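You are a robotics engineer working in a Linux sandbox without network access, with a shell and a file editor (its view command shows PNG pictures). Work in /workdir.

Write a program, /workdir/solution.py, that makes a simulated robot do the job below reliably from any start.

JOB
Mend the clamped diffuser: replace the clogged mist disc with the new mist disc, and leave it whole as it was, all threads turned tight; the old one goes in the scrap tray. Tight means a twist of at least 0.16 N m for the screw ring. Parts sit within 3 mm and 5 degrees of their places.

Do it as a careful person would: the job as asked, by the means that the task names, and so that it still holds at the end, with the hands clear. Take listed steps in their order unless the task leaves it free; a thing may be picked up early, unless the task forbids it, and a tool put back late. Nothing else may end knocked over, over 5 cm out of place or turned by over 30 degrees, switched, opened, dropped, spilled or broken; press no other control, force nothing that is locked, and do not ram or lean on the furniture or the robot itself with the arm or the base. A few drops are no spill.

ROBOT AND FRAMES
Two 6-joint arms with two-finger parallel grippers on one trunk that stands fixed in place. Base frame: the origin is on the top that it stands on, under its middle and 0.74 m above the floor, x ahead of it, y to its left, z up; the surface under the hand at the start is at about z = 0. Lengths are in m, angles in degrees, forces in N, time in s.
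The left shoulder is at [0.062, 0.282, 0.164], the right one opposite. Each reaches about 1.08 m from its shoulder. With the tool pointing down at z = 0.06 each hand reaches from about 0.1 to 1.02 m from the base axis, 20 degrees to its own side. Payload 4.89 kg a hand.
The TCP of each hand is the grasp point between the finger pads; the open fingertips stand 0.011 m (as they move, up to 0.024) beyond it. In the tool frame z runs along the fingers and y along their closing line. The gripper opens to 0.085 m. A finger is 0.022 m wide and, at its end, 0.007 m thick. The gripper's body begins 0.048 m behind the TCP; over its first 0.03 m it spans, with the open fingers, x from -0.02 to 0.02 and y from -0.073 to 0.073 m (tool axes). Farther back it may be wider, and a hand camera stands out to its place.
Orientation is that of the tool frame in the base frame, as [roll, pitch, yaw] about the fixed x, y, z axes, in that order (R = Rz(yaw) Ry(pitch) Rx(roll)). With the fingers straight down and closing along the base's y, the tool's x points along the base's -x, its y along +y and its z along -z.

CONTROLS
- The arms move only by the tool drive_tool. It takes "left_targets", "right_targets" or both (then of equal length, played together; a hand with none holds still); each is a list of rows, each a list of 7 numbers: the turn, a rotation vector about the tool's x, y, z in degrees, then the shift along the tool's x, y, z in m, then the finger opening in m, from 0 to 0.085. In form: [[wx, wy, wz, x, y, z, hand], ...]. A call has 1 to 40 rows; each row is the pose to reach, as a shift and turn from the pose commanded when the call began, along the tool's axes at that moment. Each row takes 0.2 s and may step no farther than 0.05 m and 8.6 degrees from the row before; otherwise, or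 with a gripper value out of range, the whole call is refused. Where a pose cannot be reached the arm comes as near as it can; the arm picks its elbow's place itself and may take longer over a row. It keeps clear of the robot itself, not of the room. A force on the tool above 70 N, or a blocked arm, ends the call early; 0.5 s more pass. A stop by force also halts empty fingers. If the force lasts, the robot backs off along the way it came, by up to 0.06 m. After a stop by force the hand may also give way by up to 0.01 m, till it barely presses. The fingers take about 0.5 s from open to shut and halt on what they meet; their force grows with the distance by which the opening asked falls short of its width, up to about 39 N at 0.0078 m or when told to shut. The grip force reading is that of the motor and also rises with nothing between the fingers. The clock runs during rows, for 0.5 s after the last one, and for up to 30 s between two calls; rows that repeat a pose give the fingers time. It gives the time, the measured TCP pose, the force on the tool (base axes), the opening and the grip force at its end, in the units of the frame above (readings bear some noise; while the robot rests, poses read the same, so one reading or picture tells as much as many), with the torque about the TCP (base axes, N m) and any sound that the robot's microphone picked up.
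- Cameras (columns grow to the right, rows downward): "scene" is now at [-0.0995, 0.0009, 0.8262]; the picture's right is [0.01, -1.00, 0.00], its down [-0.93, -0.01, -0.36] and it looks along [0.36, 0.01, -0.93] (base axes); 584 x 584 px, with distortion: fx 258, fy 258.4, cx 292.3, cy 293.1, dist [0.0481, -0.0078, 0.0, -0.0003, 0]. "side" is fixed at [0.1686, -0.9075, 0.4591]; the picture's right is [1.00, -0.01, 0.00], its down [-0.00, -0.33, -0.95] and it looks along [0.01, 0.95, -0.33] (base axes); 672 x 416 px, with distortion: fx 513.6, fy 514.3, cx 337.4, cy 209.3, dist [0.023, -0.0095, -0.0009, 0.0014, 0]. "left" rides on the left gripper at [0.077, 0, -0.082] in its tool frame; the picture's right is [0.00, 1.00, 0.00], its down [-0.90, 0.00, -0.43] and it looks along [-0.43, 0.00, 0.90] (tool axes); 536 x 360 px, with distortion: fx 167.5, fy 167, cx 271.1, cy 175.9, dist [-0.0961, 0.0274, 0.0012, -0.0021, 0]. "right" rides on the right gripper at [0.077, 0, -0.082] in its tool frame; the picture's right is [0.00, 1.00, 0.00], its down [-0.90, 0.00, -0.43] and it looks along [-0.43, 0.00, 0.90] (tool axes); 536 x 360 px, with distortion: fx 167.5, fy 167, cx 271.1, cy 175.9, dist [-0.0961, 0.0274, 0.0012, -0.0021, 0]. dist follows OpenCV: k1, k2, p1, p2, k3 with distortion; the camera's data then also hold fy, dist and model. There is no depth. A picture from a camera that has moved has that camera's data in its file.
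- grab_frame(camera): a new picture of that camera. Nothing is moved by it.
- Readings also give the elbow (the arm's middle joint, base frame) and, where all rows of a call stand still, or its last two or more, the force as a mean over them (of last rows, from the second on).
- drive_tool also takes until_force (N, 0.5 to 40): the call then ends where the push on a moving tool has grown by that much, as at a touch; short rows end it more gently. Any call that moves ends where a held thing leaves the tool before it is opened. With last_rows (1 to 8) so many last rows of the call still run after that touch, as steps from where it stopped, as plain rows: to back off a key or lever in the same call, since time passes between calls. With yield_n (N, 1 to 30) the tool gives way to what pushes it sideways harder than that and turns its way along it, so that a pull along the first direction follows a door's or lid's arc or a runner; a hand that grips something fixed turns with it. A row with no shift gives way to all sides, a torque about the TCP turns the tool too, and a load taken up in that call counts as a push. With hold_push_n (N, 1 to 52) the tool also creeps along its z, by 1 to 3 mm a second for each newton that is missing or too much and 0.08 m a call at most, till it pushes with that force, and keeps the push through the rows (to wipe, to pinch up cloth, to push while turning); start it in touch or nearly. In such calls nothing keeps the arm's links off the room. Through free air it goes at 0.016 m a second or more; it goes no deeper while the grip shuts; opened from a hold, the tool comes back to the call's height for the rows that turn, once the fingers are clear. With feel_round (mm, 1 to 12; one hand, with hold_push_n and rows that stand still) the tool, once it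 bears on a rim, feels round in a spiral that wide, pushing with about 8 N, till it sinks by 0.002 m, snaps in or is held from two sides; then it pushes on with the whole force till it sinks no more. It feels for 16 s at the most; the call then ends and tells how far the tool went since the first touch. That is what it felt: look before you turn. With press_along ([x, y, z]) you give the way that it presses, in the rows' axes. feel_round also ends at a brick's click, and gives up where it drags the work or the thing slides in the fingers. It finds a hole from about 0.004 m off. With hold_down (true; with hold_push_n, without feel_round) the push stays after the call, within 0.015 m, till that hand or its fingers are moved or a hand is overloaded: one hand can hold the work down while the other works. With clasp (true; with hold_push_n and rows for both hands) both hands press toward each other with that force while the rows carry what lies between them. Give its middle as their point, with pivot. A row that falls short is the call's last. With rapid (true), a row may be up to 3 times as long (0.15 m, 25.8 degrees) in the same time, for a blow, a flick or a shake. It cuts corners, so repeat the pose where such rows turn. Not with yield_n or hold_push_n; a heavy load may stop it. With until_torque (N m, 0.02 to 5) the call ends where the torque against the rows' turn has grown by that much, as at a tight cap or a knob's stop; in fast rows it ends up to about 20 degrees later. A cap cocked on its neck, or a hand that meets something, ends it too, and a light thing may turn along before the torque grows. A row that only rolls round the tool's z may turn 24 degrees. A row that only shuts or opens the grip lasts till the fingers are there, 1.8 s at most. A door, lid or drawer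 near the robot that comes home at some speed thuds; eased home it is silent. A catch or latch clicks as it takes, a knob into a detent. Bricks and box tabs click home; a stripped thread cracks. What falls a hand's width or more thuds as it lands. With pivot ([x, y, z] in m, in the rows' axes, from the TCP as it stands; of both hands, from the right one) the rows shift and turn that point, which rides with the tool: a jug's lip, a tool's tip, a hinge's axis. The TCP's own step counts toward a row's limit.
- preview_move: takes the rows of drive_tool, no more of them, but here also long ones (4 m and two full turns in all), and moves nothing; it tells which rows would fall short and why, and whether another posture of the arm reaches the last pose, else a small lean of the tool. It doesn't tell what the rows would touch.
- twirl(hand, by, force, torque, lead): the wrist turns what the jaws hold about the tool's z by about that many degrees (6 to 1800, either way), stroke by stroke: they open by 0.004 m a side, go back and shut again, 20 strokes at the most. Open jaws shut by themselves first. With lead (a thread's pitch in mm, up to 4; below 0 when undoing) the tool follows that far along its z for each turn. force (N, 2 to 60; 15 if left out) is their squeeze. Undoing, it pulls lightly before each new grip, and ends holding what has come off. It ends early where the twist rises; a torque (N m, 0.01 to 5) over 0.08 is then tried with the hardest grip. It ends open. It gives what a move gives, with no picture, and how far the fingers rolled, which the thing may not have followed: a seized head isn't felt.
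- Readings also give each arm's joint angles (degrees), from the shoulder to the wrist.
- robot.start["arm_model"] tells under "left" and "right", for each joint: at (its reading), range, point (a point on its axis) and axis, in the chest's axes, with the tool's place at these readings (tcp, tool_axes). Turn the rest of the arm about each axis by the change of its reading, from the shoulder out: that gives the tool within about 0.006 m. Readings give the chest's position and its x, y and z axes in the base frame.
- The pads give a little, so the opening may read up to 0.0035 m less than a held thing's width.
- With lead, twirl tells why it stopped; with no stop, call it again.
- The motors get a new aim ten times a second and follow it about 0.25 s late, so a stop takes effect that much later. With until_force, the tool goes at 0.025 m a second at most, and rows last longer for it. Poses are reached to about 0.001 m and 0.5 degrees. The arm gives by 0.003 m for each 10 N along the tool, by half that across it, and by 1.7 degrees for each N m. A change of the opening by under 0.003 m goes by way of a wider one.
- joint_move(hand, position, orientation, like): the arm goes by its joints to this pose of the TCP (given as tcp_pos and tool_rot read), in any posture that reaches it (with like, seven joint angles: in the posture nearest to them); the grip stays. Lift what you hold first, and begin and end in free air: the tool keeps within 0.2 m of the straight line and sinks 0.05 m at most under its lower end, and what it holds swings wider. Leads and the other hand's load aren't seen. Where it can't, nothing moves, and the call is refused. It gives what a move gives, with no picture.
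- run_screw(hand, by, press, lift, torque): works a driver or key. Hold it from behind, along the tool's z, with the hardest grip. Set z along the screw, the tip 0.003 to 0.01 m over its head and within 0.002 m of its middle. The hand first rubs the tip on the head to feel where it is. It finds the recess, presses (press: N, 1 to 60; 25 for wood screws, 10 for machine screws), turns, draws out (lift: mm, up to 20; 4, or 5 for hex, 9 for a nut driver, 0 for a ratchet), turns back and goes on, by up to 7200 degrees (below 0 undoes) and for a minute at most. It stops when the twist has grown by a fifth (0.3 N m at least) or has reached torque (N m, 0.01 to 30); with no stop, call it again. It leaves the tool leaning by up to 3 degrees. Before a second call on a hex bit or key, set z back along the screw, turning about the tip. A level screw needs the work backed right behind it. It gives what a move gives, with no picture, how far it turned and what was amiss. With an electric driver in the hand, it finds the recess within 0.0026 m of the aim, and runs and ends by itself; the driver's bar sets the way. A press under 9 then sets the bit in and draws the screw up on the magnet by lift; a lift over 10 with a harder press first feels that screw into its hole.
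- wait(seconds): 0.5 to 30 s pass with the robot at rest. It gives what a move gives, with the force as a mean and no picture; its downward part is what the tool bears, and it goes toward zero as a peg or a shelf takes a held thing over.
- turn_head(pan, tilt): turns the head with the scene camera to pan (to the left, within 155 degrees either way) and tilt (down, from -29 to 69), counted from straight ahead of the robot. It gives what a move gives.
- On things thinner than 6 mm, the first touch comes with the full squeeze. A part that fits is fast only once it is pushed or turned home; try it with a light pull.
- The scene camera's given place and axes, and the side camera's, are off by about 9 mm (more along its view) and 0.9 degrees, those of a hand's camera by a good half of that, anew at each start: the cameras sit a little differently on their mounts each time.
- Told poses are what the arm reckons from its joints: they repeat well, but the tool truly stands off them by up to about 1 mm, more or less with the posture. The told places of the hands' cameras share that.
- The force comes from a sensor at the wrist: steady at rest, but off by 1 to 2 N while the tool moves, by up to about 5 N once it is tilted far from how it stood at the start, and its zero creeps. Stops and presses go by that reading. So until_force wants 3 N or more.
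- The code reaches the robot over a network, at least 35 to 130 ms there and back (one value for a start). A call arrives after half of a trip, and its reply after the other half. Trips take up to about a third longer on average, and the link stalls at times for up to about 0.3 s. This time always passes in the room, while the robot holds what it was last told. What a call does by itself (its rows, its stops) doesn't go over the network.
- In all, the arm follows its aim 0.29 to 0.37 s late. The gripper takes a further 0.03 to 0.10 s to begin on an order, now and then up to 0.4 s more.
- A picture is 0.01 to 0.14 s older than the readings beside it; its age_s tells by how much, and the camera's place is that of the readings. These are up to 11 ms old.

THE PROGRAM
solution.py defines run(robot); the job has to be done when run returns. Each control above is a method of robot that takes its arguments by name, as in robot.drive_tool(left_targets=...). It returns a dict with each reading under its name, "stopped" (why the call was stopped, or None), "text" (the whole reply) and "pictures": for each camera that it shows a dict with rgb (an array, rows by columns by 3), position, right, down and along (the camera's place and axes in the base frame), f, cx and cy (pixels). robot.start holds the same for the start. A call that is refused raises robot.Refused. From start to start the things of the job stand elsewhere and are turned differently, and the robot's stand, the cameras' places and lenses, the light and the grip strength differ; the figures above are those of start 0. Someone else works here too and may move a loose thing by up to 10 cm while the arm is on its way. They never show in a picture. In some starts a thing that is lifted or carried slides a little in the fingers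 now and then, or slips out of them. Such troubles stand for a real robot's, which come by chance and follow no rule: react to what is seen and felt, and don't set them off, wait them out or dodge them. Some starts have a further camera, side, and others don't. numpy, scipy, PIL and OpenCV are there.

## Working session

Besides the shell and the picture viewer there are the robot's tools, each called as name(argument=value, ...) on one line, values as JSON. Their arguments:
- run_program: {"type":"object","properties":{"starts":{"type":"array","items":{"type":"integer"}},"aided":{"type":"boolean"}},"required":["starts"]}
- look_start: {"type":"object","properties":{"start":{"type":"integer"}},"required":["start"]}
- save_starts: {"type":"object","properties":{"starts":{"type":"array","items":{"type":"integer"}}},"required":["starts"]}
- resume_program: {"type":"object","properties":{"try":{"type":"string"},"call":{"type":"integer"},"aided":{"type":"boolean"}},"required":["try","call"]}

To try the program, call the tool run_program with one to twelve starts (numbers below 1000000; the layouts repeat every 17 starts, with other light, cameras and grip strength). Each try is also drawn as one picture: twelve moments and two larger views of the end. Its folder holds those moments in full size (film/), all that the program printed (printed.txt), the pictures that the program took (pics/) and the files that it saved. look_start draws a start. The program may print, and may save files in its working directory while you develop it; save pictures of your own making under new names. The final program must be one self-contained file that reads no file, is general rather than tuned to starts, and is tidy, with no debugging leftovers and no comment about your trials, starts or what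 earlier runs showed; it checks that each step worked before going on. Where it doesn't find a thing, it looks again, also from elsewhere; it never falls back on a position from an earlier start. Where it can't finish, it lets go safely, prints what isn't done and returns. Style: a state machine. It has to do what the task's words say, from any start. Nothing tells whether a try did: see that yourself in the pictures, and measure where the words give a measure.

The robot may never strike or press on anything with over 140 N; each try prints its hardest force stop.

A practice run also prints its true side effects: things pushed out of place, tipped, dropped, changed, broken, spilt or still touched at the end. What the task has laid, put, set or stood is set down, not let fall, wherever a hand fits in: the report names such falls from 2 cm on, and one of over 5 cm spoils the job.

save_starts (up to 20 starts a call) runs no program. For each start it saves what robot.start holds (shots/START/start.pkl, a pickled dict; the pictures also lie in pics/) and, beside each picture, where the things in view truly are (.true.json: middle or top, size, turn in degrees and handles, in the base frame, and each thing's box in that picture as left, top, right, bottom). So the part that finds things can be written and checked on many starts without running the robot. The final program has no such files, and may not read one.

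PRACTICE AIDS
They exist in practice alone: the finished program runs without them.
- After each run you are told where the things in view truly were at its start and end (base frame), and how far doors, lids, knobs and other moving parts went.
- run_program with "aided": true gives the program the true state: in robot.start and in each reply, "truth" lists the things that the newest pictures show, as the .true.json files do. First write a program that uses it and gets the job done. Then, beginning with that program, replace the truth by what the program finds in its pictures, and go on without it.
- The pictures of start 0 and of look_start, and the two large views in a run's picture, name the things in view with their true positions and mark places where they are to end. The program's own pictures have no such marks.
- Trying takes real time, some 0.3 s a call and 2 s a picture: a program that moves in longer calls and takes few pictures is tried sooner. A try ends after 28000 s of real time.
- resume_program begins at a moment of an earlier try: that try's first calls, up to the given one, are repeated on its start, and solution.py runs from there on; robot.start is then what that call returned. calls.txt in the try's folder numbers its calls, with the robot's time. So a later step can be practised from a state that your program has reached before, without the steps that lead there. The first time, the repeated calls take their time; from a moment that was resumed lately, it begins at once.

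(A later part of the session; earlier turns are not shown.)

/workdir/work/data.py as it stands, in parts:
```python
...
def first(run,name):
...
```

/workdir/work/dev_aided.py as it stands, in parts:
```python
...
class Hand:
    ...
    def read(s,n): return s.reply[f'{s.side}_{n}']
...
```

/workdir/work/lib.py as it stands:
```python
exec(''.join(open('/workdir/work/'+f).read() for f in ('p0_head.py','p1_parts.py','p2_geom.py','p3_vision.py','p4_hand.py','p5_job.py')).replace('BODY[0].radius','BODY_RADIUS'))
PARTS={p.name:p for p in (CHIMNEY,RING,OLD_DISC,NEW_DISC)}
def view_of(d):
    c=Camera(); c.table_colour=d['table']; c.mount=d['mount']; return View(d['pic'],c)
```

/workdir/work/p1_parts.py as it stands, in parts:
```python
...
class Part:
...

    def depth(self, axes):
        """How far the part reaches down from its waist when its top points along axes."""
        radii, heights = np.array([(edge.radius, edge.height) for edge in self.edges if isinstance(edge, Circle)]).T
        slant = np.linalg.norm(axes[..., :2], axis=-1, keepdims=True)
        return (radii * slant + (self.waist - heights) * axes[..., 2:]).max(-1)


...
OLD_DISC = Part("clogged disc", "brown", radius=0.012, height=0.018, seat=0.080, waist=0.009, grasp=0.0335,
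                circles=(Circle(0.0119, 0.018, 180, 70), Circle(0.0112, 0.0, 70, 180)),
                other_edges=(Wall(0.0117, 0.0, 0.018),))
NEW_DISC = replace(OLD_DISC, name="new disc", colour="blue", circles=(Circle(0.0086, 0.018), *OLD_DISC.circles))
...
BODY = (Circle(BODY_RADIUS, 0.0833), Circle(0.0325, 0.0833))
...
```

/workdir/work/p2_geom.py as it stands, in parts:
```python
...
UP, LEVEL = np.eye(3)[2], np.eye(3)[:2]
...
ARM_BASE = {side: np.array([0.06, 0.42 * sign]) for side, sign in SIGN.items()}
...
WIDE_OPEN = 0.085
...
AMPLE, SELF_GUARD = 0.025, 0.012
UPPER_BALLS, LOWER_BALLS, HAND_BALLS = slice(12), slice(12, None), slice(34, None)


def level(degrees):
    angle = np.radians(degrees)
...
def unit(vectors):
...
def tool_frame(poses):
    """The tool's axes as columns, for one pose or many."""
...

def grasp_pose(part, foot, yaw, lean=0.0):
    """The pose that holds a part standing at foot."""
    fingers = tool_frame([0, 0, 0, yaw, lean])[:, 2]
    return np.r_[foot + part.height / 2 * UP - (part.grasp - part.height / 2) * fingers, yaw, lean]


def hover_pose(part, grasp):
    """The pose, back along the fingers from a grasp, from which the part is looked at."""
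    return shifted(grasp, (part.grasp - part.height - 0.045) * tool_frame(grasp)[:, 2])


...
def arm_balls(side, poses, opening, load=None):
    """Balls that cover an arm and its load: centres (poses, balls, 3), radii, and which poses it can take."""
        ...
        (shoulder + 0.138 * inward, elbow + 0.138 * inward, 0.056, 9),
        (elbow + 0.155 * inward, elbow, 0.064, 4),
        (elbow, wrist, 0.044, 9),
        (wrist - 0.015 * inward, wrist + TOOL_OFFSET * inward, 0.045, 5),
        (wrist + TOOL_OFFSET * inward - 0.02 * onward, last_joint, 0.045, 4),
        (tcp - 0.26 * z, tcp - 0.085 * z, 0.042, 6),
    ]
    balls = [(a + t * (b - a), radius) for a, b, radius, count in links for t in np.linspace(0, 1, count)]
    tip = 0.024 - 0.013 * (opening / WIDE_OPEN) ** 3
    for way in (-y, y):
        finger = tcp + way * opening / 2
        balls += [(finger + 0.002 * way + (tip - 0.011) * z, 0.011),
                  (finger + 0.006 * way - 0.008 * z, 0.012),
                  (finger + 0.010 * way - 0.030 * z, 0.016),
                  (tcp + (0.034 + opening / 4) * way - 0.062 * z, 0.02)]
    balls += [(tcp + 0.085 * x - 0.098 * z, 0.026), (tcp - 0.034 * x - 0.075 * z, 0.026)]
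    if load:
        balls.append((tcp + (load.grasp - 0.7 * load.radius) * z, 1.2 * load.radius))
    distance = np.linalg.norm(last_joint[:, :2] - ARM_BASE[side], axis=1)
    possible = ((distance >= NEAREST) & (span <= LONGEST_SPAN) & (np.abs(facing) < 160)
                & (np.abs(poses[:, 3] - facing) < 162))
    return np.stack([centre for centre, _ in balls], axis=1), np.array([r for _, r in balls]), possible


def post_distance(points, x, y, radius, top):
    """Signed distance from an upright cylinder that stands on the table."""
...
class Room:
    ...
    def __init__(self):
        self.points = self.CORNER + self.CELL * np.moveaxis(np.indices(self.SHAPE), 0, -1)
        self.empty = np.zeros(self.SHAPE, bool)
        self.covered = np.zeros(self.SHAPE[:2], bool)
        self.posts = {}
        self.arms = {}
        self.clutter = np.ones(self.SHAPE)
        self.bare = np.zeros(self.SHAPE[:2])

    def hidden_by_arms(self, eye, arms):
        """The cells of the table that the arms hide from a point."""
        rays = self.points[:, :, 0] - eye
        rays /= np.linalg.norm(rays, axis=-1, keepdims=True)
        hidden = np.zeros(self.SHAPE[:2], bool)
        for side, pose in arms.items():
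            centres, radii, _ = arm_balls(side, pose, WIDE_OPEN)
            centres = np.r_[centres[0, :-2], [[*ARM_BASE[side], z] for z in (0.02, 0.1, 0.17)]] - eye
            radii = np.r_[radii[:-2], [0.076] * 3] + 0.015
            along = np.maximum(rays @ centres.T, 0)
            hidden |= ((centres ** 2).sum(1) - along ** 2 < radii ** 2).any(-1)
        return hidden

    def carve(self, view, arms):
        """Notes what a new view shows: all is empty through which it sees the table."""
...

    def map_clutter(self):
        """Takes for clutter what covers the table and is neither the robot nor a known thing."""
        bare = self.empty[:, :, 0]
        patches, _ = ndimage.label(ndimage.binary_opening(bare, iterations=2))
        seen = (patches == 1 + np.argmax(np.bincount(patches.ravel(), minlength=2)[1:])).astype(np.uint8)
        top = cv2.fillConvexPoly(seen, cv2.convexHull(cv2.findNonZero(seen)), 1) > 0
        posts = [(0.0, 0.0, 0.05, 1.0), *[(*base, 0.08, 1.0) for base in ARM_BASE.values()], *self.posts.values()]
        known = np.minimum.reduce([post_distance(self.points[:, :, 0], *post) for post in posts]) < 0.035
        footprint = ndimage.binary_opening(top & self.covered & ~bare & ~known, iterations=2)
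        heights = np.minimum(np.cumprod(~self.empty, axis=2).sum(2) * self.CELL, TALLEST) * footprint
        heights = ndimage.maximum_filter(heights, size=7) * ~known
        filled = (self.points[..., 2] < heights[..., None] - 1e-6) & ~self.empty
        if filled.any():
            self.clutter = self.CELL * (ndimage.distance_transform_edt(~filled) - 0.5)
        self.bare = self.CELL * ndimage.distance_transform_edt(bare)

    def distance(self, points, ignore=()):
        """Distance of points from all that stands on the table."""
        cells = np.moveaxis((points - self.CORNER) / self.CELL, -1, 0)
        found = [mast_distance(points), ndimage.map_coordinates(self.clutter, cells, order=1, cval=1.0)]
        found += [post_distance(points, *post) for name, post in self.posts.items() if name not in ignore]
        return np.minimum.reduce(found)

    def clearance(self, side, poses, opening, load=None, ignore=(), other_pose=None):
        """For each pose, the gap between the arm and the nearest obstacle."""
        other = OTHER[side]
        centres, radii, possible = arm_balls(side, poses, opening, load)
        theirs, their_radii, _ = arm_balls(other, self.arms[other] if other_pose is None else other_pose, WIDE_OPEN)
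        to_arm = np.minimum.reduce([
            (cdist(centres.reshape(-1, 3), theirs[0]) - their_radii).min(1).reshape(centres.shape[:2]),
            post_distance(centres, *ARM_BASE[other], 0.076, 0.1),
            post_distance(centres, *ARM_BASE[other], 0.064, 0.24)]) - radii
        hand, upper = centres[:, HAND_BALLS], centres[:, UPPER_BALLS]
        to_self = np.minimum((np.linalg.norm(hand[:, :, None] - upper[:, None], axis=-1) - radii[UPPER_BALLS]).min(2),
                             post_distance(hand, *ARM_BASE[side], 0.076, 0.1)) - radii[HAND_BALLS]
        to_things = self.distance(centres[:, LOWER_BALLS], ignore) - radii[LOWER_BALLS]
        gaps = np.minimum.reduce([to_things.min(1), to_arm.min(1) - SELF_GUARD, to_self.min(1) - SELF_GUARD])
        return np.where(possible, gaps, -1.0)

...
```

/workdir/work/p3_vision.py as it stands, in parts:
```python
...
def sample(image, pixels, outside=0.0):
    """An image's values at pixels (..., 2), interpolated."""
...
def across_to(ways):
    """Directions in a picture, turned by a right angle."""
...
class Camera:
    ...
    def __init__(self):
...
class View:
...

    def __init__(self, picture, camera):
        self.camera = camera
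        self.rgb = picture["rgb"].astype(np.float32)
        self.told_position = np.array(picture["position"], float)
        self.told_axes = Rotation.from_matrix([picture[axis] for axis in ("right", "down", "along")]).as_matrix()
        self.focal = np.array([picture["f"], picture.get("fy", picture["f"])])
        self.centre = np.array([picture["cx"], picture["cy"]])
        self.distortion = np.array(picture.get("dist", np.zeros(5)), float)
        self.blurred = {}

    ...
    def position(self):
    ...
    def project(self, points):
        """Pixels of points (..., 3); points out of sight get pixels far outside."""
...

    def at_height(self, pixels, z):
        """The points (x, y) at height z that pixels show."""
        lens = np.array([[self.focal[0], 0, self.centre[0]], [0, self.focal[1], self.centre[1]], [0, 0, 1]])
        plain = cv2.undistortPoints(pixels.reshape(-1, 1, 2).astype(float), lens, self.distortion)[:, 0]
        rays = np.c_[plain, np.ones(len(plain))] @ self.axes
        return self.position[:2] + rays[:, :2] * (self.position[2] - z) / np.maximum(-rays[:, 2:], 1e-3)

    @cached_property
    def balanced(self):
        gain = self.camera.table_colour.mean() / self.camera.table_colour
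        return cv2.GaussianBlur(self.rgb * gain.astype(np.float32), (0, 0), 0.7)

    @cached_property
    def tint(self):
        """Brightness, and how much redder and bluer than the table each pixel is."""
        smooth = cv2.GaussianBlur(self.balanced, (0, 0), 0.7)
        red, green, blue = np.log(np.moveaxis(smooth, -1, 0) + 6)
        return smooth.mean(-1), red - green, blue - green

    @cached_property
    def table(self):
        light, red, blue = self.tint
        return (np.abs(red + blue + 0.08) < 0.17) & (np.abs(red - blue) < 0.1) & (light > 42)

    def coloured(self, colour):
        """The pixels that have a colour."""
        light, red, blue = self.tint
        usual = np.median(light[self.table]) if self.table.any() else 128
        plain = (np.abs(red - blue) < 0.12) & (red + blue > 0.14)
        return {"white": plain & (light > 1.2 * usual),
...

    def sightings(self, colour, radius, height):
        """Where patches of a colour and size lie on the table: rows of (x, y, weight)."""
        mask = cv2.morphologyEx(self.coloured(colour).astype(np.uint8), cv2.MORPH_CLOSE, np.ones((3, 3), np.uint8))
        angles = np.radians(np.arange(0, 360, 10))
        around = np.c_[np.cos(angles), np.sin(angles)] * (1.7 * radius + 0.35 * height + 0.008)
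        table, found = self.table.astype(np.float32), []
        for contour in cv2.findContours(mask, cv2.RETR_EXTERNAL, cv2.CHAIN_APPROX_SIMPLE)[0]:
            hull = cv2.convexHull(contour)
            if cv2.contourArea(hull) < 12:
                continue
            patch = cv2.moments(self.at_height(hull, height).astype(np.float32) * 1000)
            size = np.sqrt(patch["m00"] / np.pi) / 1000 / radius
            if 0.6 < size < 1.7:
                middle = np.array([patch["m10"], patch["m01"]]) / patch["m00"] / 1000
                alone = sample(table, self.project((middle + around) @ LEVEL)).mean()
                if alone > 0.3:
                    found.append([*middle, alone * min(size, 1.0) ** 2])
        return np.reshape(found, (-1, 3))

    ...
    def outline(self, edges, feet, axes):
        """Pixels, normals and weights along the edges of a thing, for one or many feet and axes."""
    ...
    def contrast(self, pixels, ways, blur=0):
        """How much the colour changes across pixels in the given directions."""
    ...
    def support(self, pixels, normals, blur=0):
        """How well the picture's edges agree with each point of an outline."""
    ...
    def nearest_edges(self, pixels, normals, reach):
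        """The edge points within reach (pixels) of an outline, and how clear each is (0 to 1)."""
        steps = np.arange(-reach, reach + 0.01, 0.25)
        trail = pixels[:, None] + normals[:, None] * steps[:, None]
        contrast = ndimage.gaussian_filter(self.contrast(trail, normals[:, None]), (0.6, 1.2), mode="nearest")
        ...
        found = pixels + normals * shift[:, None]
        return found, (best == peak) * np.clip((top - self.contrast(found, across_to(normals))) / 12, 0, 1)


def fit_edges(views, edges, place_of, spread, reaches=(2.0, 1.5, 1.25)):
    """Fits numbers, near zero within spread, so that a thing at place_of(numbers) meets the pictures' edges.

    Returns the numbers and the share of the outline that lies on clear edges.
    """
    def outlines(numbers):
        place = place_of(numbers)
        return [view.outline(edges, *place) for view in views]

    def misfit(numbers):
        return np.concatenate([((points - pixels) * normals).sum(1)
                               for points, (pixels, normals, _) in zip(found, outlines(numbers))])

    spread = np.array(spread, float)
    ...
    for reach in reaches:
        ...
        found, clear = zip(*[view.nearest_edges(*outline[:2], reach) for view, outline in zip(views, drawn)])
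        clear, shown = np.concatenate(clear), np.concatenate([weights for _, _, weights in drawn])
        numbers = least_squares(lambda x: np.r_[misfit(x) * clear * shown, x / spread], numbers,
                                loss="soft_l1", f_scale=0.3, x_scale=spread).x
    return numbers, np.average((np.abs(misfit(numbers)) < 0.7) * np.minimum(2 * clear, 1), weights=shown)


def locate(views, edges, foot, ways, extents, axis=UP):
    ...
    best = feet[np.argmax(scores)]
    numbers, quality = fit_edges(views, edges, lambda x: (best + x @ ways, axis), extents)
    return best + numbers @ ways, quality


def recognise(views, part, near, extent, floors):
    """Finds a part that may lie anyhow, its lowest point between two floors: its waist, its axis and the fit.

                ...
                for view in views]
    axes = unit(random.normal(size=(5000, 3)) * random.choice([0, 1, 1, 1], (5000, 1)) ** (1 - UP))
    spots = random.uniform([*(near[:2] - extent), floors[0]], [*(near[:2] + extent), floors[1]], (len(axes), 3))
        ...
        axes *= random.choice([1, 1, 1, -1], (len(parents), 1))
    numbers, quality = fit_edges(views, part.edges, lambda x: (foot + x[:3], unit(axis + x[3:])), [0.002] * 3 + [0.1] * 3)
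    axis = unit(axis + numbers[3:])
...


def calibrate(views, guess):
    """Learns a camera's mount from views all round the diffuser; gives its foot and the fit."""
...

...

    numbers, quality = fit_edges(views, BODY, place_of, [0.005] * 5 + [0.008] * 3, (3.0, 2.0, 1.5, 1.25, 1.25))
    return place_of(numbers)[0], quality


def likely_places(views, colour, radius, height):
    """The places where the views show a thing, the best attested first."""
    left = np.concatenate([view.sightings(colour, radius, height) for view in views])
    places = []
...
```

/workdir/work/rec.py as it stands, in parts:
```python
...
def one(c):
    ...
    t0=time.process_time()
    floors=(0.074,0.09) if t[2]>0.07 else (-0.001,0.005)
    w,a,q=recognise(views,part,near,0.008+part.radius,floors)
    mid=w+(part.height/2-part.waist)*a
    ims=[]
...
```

```bash
cd /workdir/work; python3 - <<'E'
s=open('p3_vision.py').read()
a=s.index("    axes = unit(random.normal(size=(5000"); b=s.index("    numbers, quality = fit_edges(views, part.edges")
s=s[:a]+'''    waists = random.uniform([*(near[:2] - extent), 0], [*(near[:2] + extent), 0.12], (3000, 3))
    axes = np.tile(UP, (len(waists), 1))
    for blur, scatter in ((3, 3.0), (2, 2.5), (1, 2.0), (1, 1.5), (1, 1.0), (0, 1.0), (0, 0.7), (0, 0.5), (0, 0.0)):
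        anew = random.random((len(axes), 1)) < (0.75 if len(axes) > 1200 else 0.4)
        axes = unit(axes * random.choice([1, 1, -1], anew.shape) + 9 * anew * random.normal(size=axes.shape))
        depths = part.depth(axes)
        waists[:, 2] = depths + np.clip(waists[:, 2] - depths, *floors)
        feet, scores = waists - part.waist * axes, 0
        for view, alike in zip(views, likeness):
            pixels, normals, weights = view.outline(part.edges, feet, axes)
            scores += (weights * (view.support(pixels, normals, blur) - 0.8)).mean(-1) + REG * blur * sample(alike, pixels).mean(-1)
        order = np.argsort(-scores)
        foot, axis = feet[order[0]], axes[order[0]]
        parents = order[random.exponential(15 * scatter, 1200).astype(int)]
        waists = waists[parents] + random.normal(size=(len(parents), 3)) * 0.0007 * scatter
        axes = unit(axes[parents] + random.normal(size=(len(parents), 3)) * 0.05 * scatter)
'''+s[b:]
s=s.replace("def recognise(","REG=0.4\ndef recognise(")
s=s.replace("0], [*(near[:2] + extent), 0.12]","floors[0]], [*(near[:2] + extent), floors[1] + part.height]")
open('p3_vision.py','w').write(s)
E
sed -i 's/Pool(4)/Pool(2)/' rec.py; OMP_NUM_THREADS=1 python3 rec.py '017_*'
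```

```text
/017_start0 chimney      n3 tilt  62 est  60.7 err [ 0.6 -0.6  0.5] q0.67 4.4s
/017_start1 chimney      n3 tilt  90 est  90.2 err [-0.7 -0.3  0.5] q0.69 4.5s
/017_start3 chimney      n3 tilt 180 est 179.8 err [ 0.9  0.3 -0.3] q0.89 4.6s
/017_start4 chimney      n3 tilt   0 est   0.2 err [0.7 0.3 0.5] q0.83 4.5s
/017_start6 chimney      n3 tilt 118 est 117.6 err [-0.6  2.1 -0.2] q0.80 4.9s
/017_start9 chimney      n3 tilt 118 est 118.6 err [ 0.7 -0.   0.1] q0.74 4.9s
017_start27 chimney      n3 tilt 118 est 117.9 err [0.7 0.8 0.5] q0.77 4.2s
/017_start0 clogged disc n3 tilt 180 est 178.0 err [ 0.6 -0.8  0.4] q0.64 1.6s
/017_start1 clogged disc n3 tilt 180 est 179.1 err [-0.7  0.5 -0.8] q0.90 1.5s
/017_start3 clogged disc n3 tilt   0 est   0.9 err [ 0.8 -0.8 -0. ] q0.64 1.6s
/017_start4 clogged disc n3 tilt   0 est   0.1 err [ 1.  -0.1 -0.4] q0.97 1.6s
/017_start6 clogged disc n3 tilt  91 est  90.2 err [ 0.1  1.3 -0.3] q0.87 1.5s
017_start27 clogged disc n2 tilt   0 est   0.1 err [ 0.6  0.7 -0.1] q0.99 1.2s
/017_start0 new disc     n3 tilt 124 est  62.6 err [-0.6 -1.1 -0.1] q0.54 2.2s
/017_start1 new disc     n3 tilt  91 est  88.7 err [ 0.5 -0.7  0.4] q0.56 2.3s
/017_start4 new disc     n3 tilt  58 est  60.5 err [0.4 0.1 0.7] q0.68 2.2s
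/017_start6 new disc     n3 tilt 180 est   3.9 err [ 0.9  0.7 -1.2] q0.43 2.4s
/017_start9 new disc     n3 tilt  91 est 100.0 err [-0.6  1.6  0.1] q0.81 2.1s
017_start12 new disc     n3 tilt   0 est   0.9 err [ 0.3 -0.2  0.2] q0.34 2.4s
017_start27 new disc     n1 tilt  91 est  99.1 err [ 0.8  0.6 -0.2] q0.94 0.8s
/017_start0 screw ring   n3 tilt   0 est   0.0 err [ 0.2 -0.4 -0.1] q0.93 3.5s
/017_start1 screw ring   n3 tilt 180 est 178.9 err [-1.6  0.5 -1.6] q0.77 3.6s
/017_start6 screw ring   n3 tilt   0 est   0.6 err [-0.1  1.7  0.2] q0.92 3.2s
```

View /workdir/work/v.png

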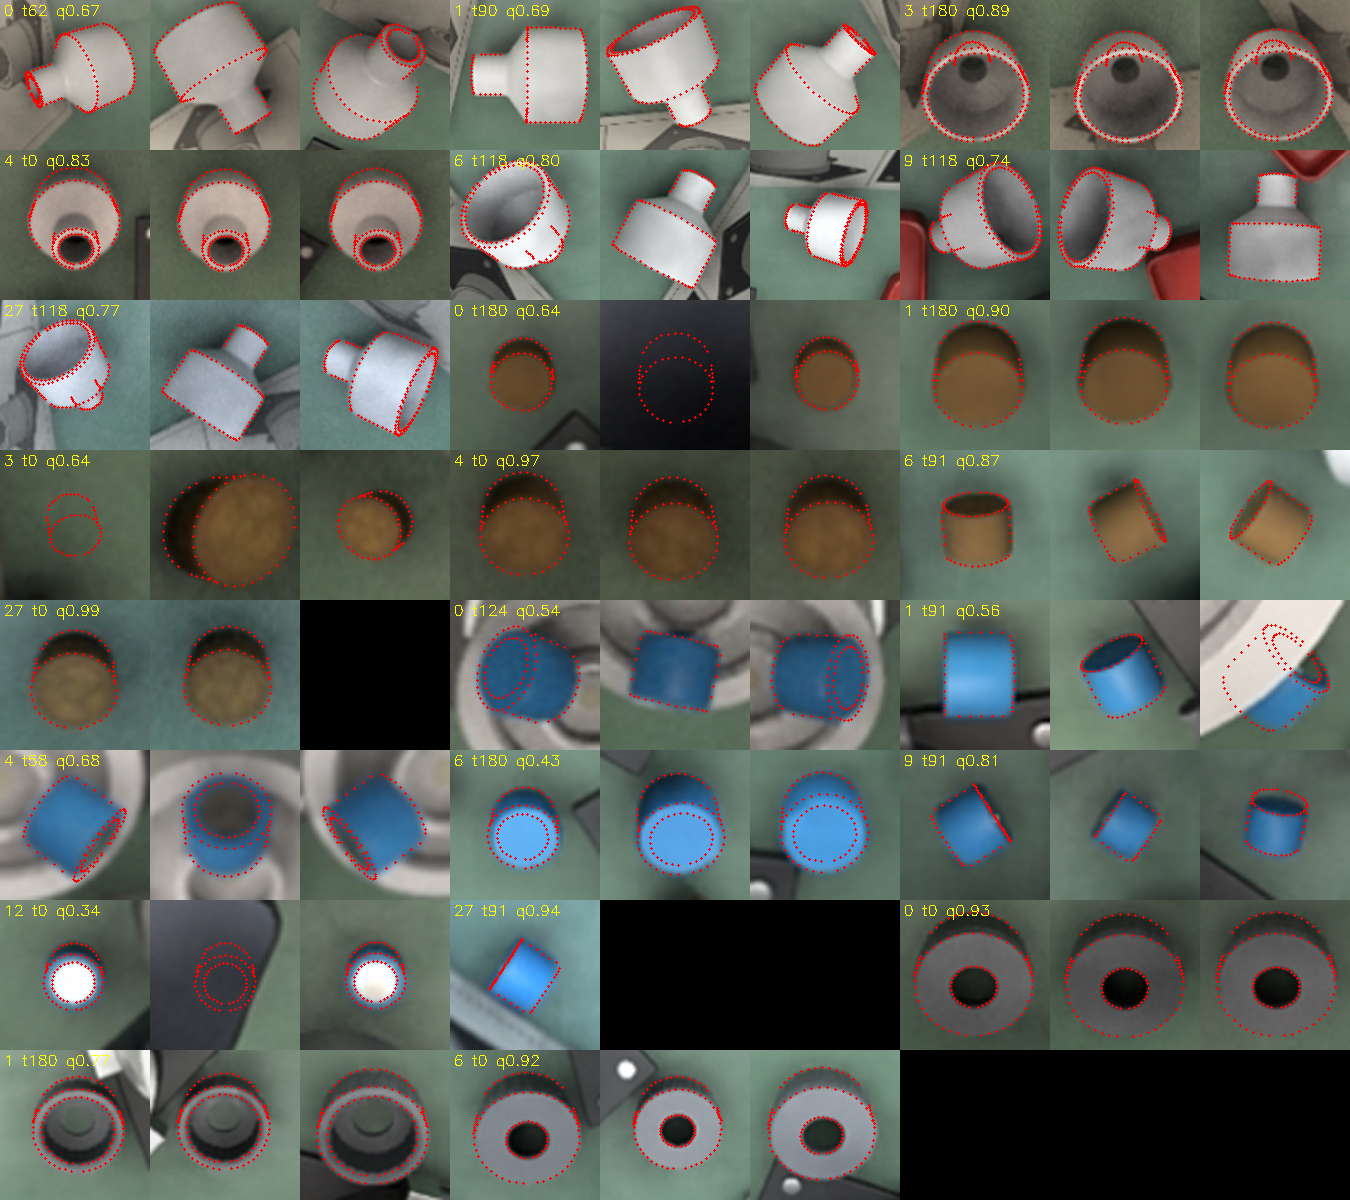

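```bash
cd /workdir/work; python3 - <<'E'
import re
# ---------------- parts
s=open('p1_parts.py').read()
s=s.replace('''    def depth(self, axes):
        """How far the part reaches down from its waist when its top points along axes."""
        radii, heights = np.array([(edge.radius, edge.height) for edge in self.edges if isinstance(edge, Circle)]).T
        slant = np.linalg.norm(axes[..., :2], axis=-1, keepdims=True)
        return (radii * slant + (self.waist - heights) * axes[..., 2:]).max(-1)
''','''    @cached_property
    def profile(self):
        """The radii of its circles and their heights above the waist."""
        return np.array([(edge.radius, edge.height - self.waist) for edge in self.edges if isinstance(edge, Circle)]).T

    @property
    def span(self):
        """How far it reaches from its waist in any direction."""
        return np.hypot(*self.profile).max()

    def depth(self, axes):
        """How far it reaches down from its waist when its top points along axes."""
        radii, heights = self.profile
        return (radii * np.linalg.norm(axes[..., :2], axis=-1, keepdims=True) - heights * axes[..., 2:]).max(-1)
''')
open('p1_parts.py','w').write(s)

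# ---------------- geometry
s=open('p2_geom.py').read()
s=s.replace('''UPPER_BALLS, LOWER_BALLS, HAND_BALLS = slice(12), slice(12, None), slice(34, None)
''','''UPPER_BALLS, LOWER_BALLS, HAND_BALLS = slice(12), slice(12, None), slice(34, None)
CAMERA_BALLS, BULKY_BALLS = slice(40, 42), slice(12, 42)
LEAN_UP, LEAN_DOWN = 50, -40
''')
a=s.index("def grasp_pose("); b=s.index("def hover_pose(")
s=s[:a]+'''def wrapped(degrees):
    return (degrees + 180) % 360 - 180


@dataclass(frozen=True)
class Place:
    """How a part rests: as if stood at foot and then tipped about its waist by tilt, towards yaw if that is given."""
    foot: np.ndarray
    tilt: float = 0.0
    yaw: float = None

    @classmethod
    def of(cls, part, waist, axis):
        foot, tilt = waist - part.waist * UP, np.degrees(np.arccos(axis[2]))
        if abs(tilt - 90) > 83:
            return cls(foot, 180.0 * (tilt > 90))
        return cls(foot, tilt, np.degrees(np.arctan2(axis[1], axis[0])))

    @property
    def axis(self):
        return -tool_frame([0, 0, 0, self.yaw or 0, self.tilt])[:, 2]

    @property
    def on_table(self):
        return self.foot[2] < 0.06

    def skew(self, yaw, lean):
        """The angle between the part and a hand that takes it."""
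        opposite = self.yaw is not None and abs(wrapped(yaw - self.yaw)) > 90
        return wrapped((-self.tilt if opposite else self.tilt) - lean)


def grasp_pose(part, place, yaw, lean=0.0):
    """The pose that holds a part; askew, the fingers reach past its axis and keep off the end that it stands on."""
    skew = np.radians(place.skew(yaw, lean))
    waist = (part.grasp - part.waist) * UP + 0.004 * abs(np.sin(skew)) * np.array([np.sin(2 * skew), 0, np.cos(2 * skew)])
    return np.r_[place.foot + part.waist * UP - tool_frame([0, 0, 0, yaw, lean]) @ waist, yaw, lean]


def best_rest(skew):
    """The tilt nearest to upright at which a part held at skew can be set down, and the hand's lean for it."""
    return next((tilt, wrapped(tilt - skew)) for tilt in (0, 90, -90, 180)
                if LEAN_DOWN - 3 <= wrapped(tilt - skew) <= LEAN_UP + 3)


'''+s[b:]
s=s.replace('''    tip = 0.024 - 0.013''','''    balls += [(tcp + 0.085 * x - 0.098 * z, 0.026), (tcp - 0.034 * x - 0.075 * z, 0.026)]
    tip = 0.024 - 0.013''')
s=s.replace('''    balls += [(tcp + 0.085 * x - 0.098 * z, 0.026), (tcp - 0.034 * x - 0.075 * z, 0.026)]
    if load:''','''    if load:''')
a=s.index("    def hidden_by_arms("); b=s.index("    def map_clutter(")
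s=s[:a]+'''    def carve(self, view):
        """Notes what a new view shows: all is empty through which it sees the table."""
        table = ndimage.binary_erosion(view.table).astype(np.float32)
        ground = self.points[:, :, 0]
        self.empty[~self.empty] = sample(table, view.project(self.points[~self.empty])) > 0.5
        self.covered |= (sample(1 - table, view.project(ground)) > 0.5) & ~view.hidden_by_arms(ground)

'''+s[b:]
s=s.replace('''        self.bare = np.zeros(self.SHAPE[:2])
''','''        self.bare = np.zeros(self.SHAPE[:2])
        self.mapped = np.zeros(self.SHAPE[:2], bool)
''')
s=s.replace('''        self.bare = self.CELL * ndimage.distance_transform_edt(bare)
''','''        self.bare = self.CELL * ndimage.distance_transform_edt(bare)
        self.mapped = top & ndimage.binary_fill_holes(ndimage.binary_dilation(seen, iterations=3) | known)

    def sightings(self, views, part):
        """The points on the table and on the diffuser where the views show a part's colour, the likeliest first."""
        ground = self.points[:, :, 0]
        raised = post_distance(ground, *self.posts["body"]) < 0
        floors = ground + np.where(raised, OLD_DISC.seat, 0.0)[..., None] * UP
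        points = floors + (part.depth(UP) + 0.005) * UP
        free = self.mapped & (self.distance(points, ignore=("tray", "clamp")) > 0)
        points, votes, voters = points[free], np.zeros(free.shape), np.ones(free.shape)
        for view in views:
            way = points + unit(view.position - points) * np.arange(0.03, 0.3, 0.02)[:, None, None]
            blocked = (self.distance(way, ignore=("tray", "clamp")) < 0) & (way[..., 2] < view.position[2])
            alike = sample(view.likeness(part), view.project(points), outside=np.nan)
            seen = ~np.isnan(alike) & ~blocked.any(0) & ~view.hidden_by_arms(points)
            votes[free] += np.where(seen, alike, 0)
            voters[free] += seen
        scores = ndimage.gaussian_filter(votes / voters, 0.45 * part.radius / self.CELL) * np.where(raised, 0.5, 1)
        peaks = free & (scores > 0.05) & (scores == ndimage.maximum_filter(scores, size=7))
        return floors[peaks][np.argsort(-scores[peaks])]
''')
s=s.replace('''        gaps = np.minimum.reduce([to_things.min(1), to_arm.min(1) - SELF_GUARD, to_self.min(1) - SELF_GUARD])
''','''        to_table = centres[:, BULKY_BALLS, 2] - radii[BULKY_BALLS]
        gaps = np.c_[to_things, to_table, to_arm - SELF_GUARD, to_self - SELF_GUARD].min(1)
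''')
open('p2_geom.py','w').write(s)

# ---------------- vision
s=open('p3_vision.py').read()
s=s.replace('''    def __init__(self, picture, camera):
        self.camera = camera
''','''    def __init__(self, picture, camera, arms):
        self.camera, self.arms = camera, dict(arms)
''')
s=s.replace('''    @cached_property
    def balanced(self):''','''    def hidden_by_arms(self, points):
        """Which of the points (..., 3) have an arm in their line of sight."""
        rays, hidden = unit(points - self.position), False
        for side, pose in self.arms.items():
            centres, radii, _ = arm_balls(side, pose, WIDE_OPEN)
            base = [[*ARM_BASE[side], z] for z in (0.02, 0.1, 0.17)]
            centres = np.r_[np.delete(centres[0], CAMERA_BALLS, axis=0), base] - self.position
            radii = np.r_[np.delete(radii, CAMERA_BALLS), [0.076] * 3] + 0.015
            along = np.maximum(rays @ centres.T, 0)
            hidden |= ((centres ** 2).sum(1) - along ** 2 < radii ** 2).any(-1)
        return hidden

    @cached_property
    def balanced(self):''')
s=s.replace('''    def sightings(self, colour, radius, height):''','''    def likeness(self, part):
        """An image that is 1 where the part's colour is seen and -1 where the table is."""
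        return cv2.GaussianBlur(self.coloured(part.colour).astype(np.float32) - self.table, (0, 0), 1.0)

    def patches(self, colour, radius, height):''')
s=s.replace("view.sightings(colour, radius, height)","view.patches(colour, radius, height)")
s=s.replace('''np.clip((top - self.contrast(found, across_to(normals))) / 12, 0, 1)

''','''np.clip((top - self.contrast(found, across_to(normals))) / 12, 0, 1)

    def agreement(self, edges, foot, axis=UP):
        """The share of a thing's outline that lies on clear edges."""
        pixels, normals, weights = self.outline(edges, foot, axis)
        found, clear = self.nearest_edges(pixels, normals, 1.25)
        return np.average((np.linalg.norm(found - pixels, axis=1) < 0.7) * np.minimum(2 * clear, 1), weights=weights)

    def faces_right(self, waist, axis):
        """Above zero if the end of the new disc that is in sight fits its axis: only its top is not blue."""
        facing = unit(self.position - waist) @ axis
        middle = waist + np.sign(facing) * NEW_DISC.waist * axis
        blue = sample(self.coloured(NEW_DISC.colour).astype(np.float32), self.project(middle), outside=0.5)
        return facing ** 3 * (1 - 2 * blue) * self.agreement(OLD_DISC.edges, waist - NEW_DISC.waist * axis, axis)

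''',1)
s=s.replace('''    """Fits numbers, near zero within spread, so that a thing at place_of(numbers) meets the pictures' edges.

    Returns the numbers and the share of the outline that lies on clear edges.
    """
''','''    """Numbers, near zero within spread, for which a thing's foot and axis, place_of(numbers), suit the pictures."""
''')
s=s.replace('''        clear, shown = np.concatenate(clear), np.concatenate([weights for _, _, weights in drawn])
        numbers = least_squares(lambda x: np.r_[misfit(x) * clear * shown, x / spread], numbers,
                                loss="soft_l1", f_scale=0.3, x_scale=spread).x
    return numbers, np.average((np.abs(misfit(numbers)) < 0.7) * np.minimum(2 * clear, 1), weights=shown)
''','''        weights = np.concatenate(clear) * np.concatenate([shown for _, _, shown in drawn])
        numbers = least_squares(lambda x: np.r_[misfit(x) * weights, x / spread], numbers,
                                loss="soft_l1", f_scale=0.3, x_scale=spread).x
    return numbers
''')
s=s.replace('''    numbers, quality = fit_edges(views, edges, lambda x: (best + x @ ways, axis), extents)
    return best + numbers @ ways, quality
''','''    foot = best + fit_edges(views, edges, lambda x: (best + x @ ways, axis), extents) @ ways
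    return foot, np.mean([view.agreement(edges, foot, axis) for view in views])
''')
s=s.replace('''    numbers, quality = fit_edges(views, BODY, place_of, [0.005] * 5 + [0.008] * 3, (3.0, 2.0, 1.5, 1.25, 1.25))
    return place_of(numbers)[0], quality
''','''    foot, _ = place_of(fit_edges(views, BODY, place_of, [0.005] * 5 + [0.008] * 3, (3.0, 2.0, 1.5, 1.25, 1.25)))
    return foot, np.mean([view.agreement(BODY, foot) for view in views])
''')
a=s.index("REG=0.4"); b=s.index("def calibrate(")
s=s[:a]+'''def recognise(views, part, floor):
    """Finds a part that rests anyhow near a point of its floor: its place, and how well it fits the best view.

    A swarm of guesses draws together round its best members while the pictures get sharper.
    """
    random = np.random.default_rng(0)
    likeness = [view.likeness(part) for view in views]
    waists = floor + random.uniform(-1, 1, (3000, 3)) * (part.radius + 0.008) + part.span * UP
    axes = np.tile(UP, (len(waists), 1))
    for blur, scatter, renewed in ((3, 3.0, 0.75), (2, 2.5, 0.4), (1, 2.0, 0.4), (1, 1.5, 0.4), (1, 1.0, 0.4),
                                   (0, 1.0, 0.4), (0, 0.7, 0.2), (0, 0.5, 0.0), (0, 0.0, 0.0)):
        anew = random.random((len(axes), 1)) < renewed
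        axes = unit(axes * random.choice([1, 1, -1], anew.shape) + 9 * anew * random.normal(size=axes.shape))
        lowest = waists[:, 2] - part.depth(axes) - floor[2]
        waists[:, 2] += np.clip(lowest, -0.001 - 0.05 * floor[2], 0.005 + 0.05 * floor[2]) - lowest
        scores = 0
        for view, alike in zip(views, likeness):
            pixels, normals, weights = view.outline(part.edges, waists - part.waist * axes, axes)
            scores += (weights * (view.support(pixels, normals, blur) - 0.8) + 0.4 * blur * sample(alike, pixels)).sum(1)
        parents = np.argsort(-scores)[random.exponential(15 * scatter, 1200).astype(int)]
        waists = waists[parents] + random.normal(size=(len(parents), 3)) * 0.0007 * scatter
        axes = unit(axes[parents] + random.normal(size=(len(parents), 3)) * 0.05 * scatter)

    def place_of(numbers):
        axis = unit(axes[0] + numbers[3:])
        return waists[0] + numbers[:3] - part.waist * axis, axis

    edges = OLD_DISC.edges if part is NEW_DISC else part.edges
    foot, axis = place_of(fit_edges(views, edges, place_of, [0.002] * 3 + [0.1] * 3))
    waist, quality = foot + part.waist * axis, max(view.agreement(edges, foot, axis) for view in views)
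    if (part is OLD_DISC and axis[2] < 0
            or part is NEW_DISC and sum(view.faces_right(waist, axis) for view in views) < 0):
        axis = -axis
    return Place.of(part, waist, axis), quality


'''+s[b:]
open('p3_vision.py','w').write(s)
E
sed -i 's/return View(d\[.pic.\],c)/return View(d["pic"],c,d["arms"])/' lib.py
python3 - <<'E'
s=open('/workdir/work/rec.py').read()
s=s.replace("""    floors=(0.074,0.09) if t[2]>0.07 else (-0.001,0.005)
    w,a,q=recognise(views,part,near,0.008+part.radius,floors)
""","""    near[2]=0.08 if t[2]>0.07 else 0
    pl,q=recognise(views,part,near); a=pl.axis; w=pl.foot+part.waist*UP
""")
open('/workdir/work/rec.py','w').write(s)
E
OMP_NUM_THREADS=1 python3 rec.py '017_*'
```

```text
multiprocessing.pool.RemoteTraceback: 
"""
Traceback (most recent call last):
  File "/workdir/work/rec.py", line 10, in one
    pl,q=recognise(views,part,near); a=pl.axis; w=pl.foot+part.waist*UP
         ~~~~~~~~~^^^^^^^^^^^^^^^^^
  File "<string>", line 660, in recognise
  File "<string>", line 660, in <genexpr>
  File "<string>", line 589, in faces_right
  File "<string>", line 402, in sample
TypeError: reshape() takes exactly 1 argument (0 given)
"""

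The above exception was the direct cause of the following exception:

Traceback (most recent call last):
  File "/workdir/work/rec.py", line 25, in <module>
    with Pool(2) as p: res=p.map(one,cs)
                           ~~~~~^^^^^^^^
TypeError: reshape() takes exactly 1 argument (0 given)
```

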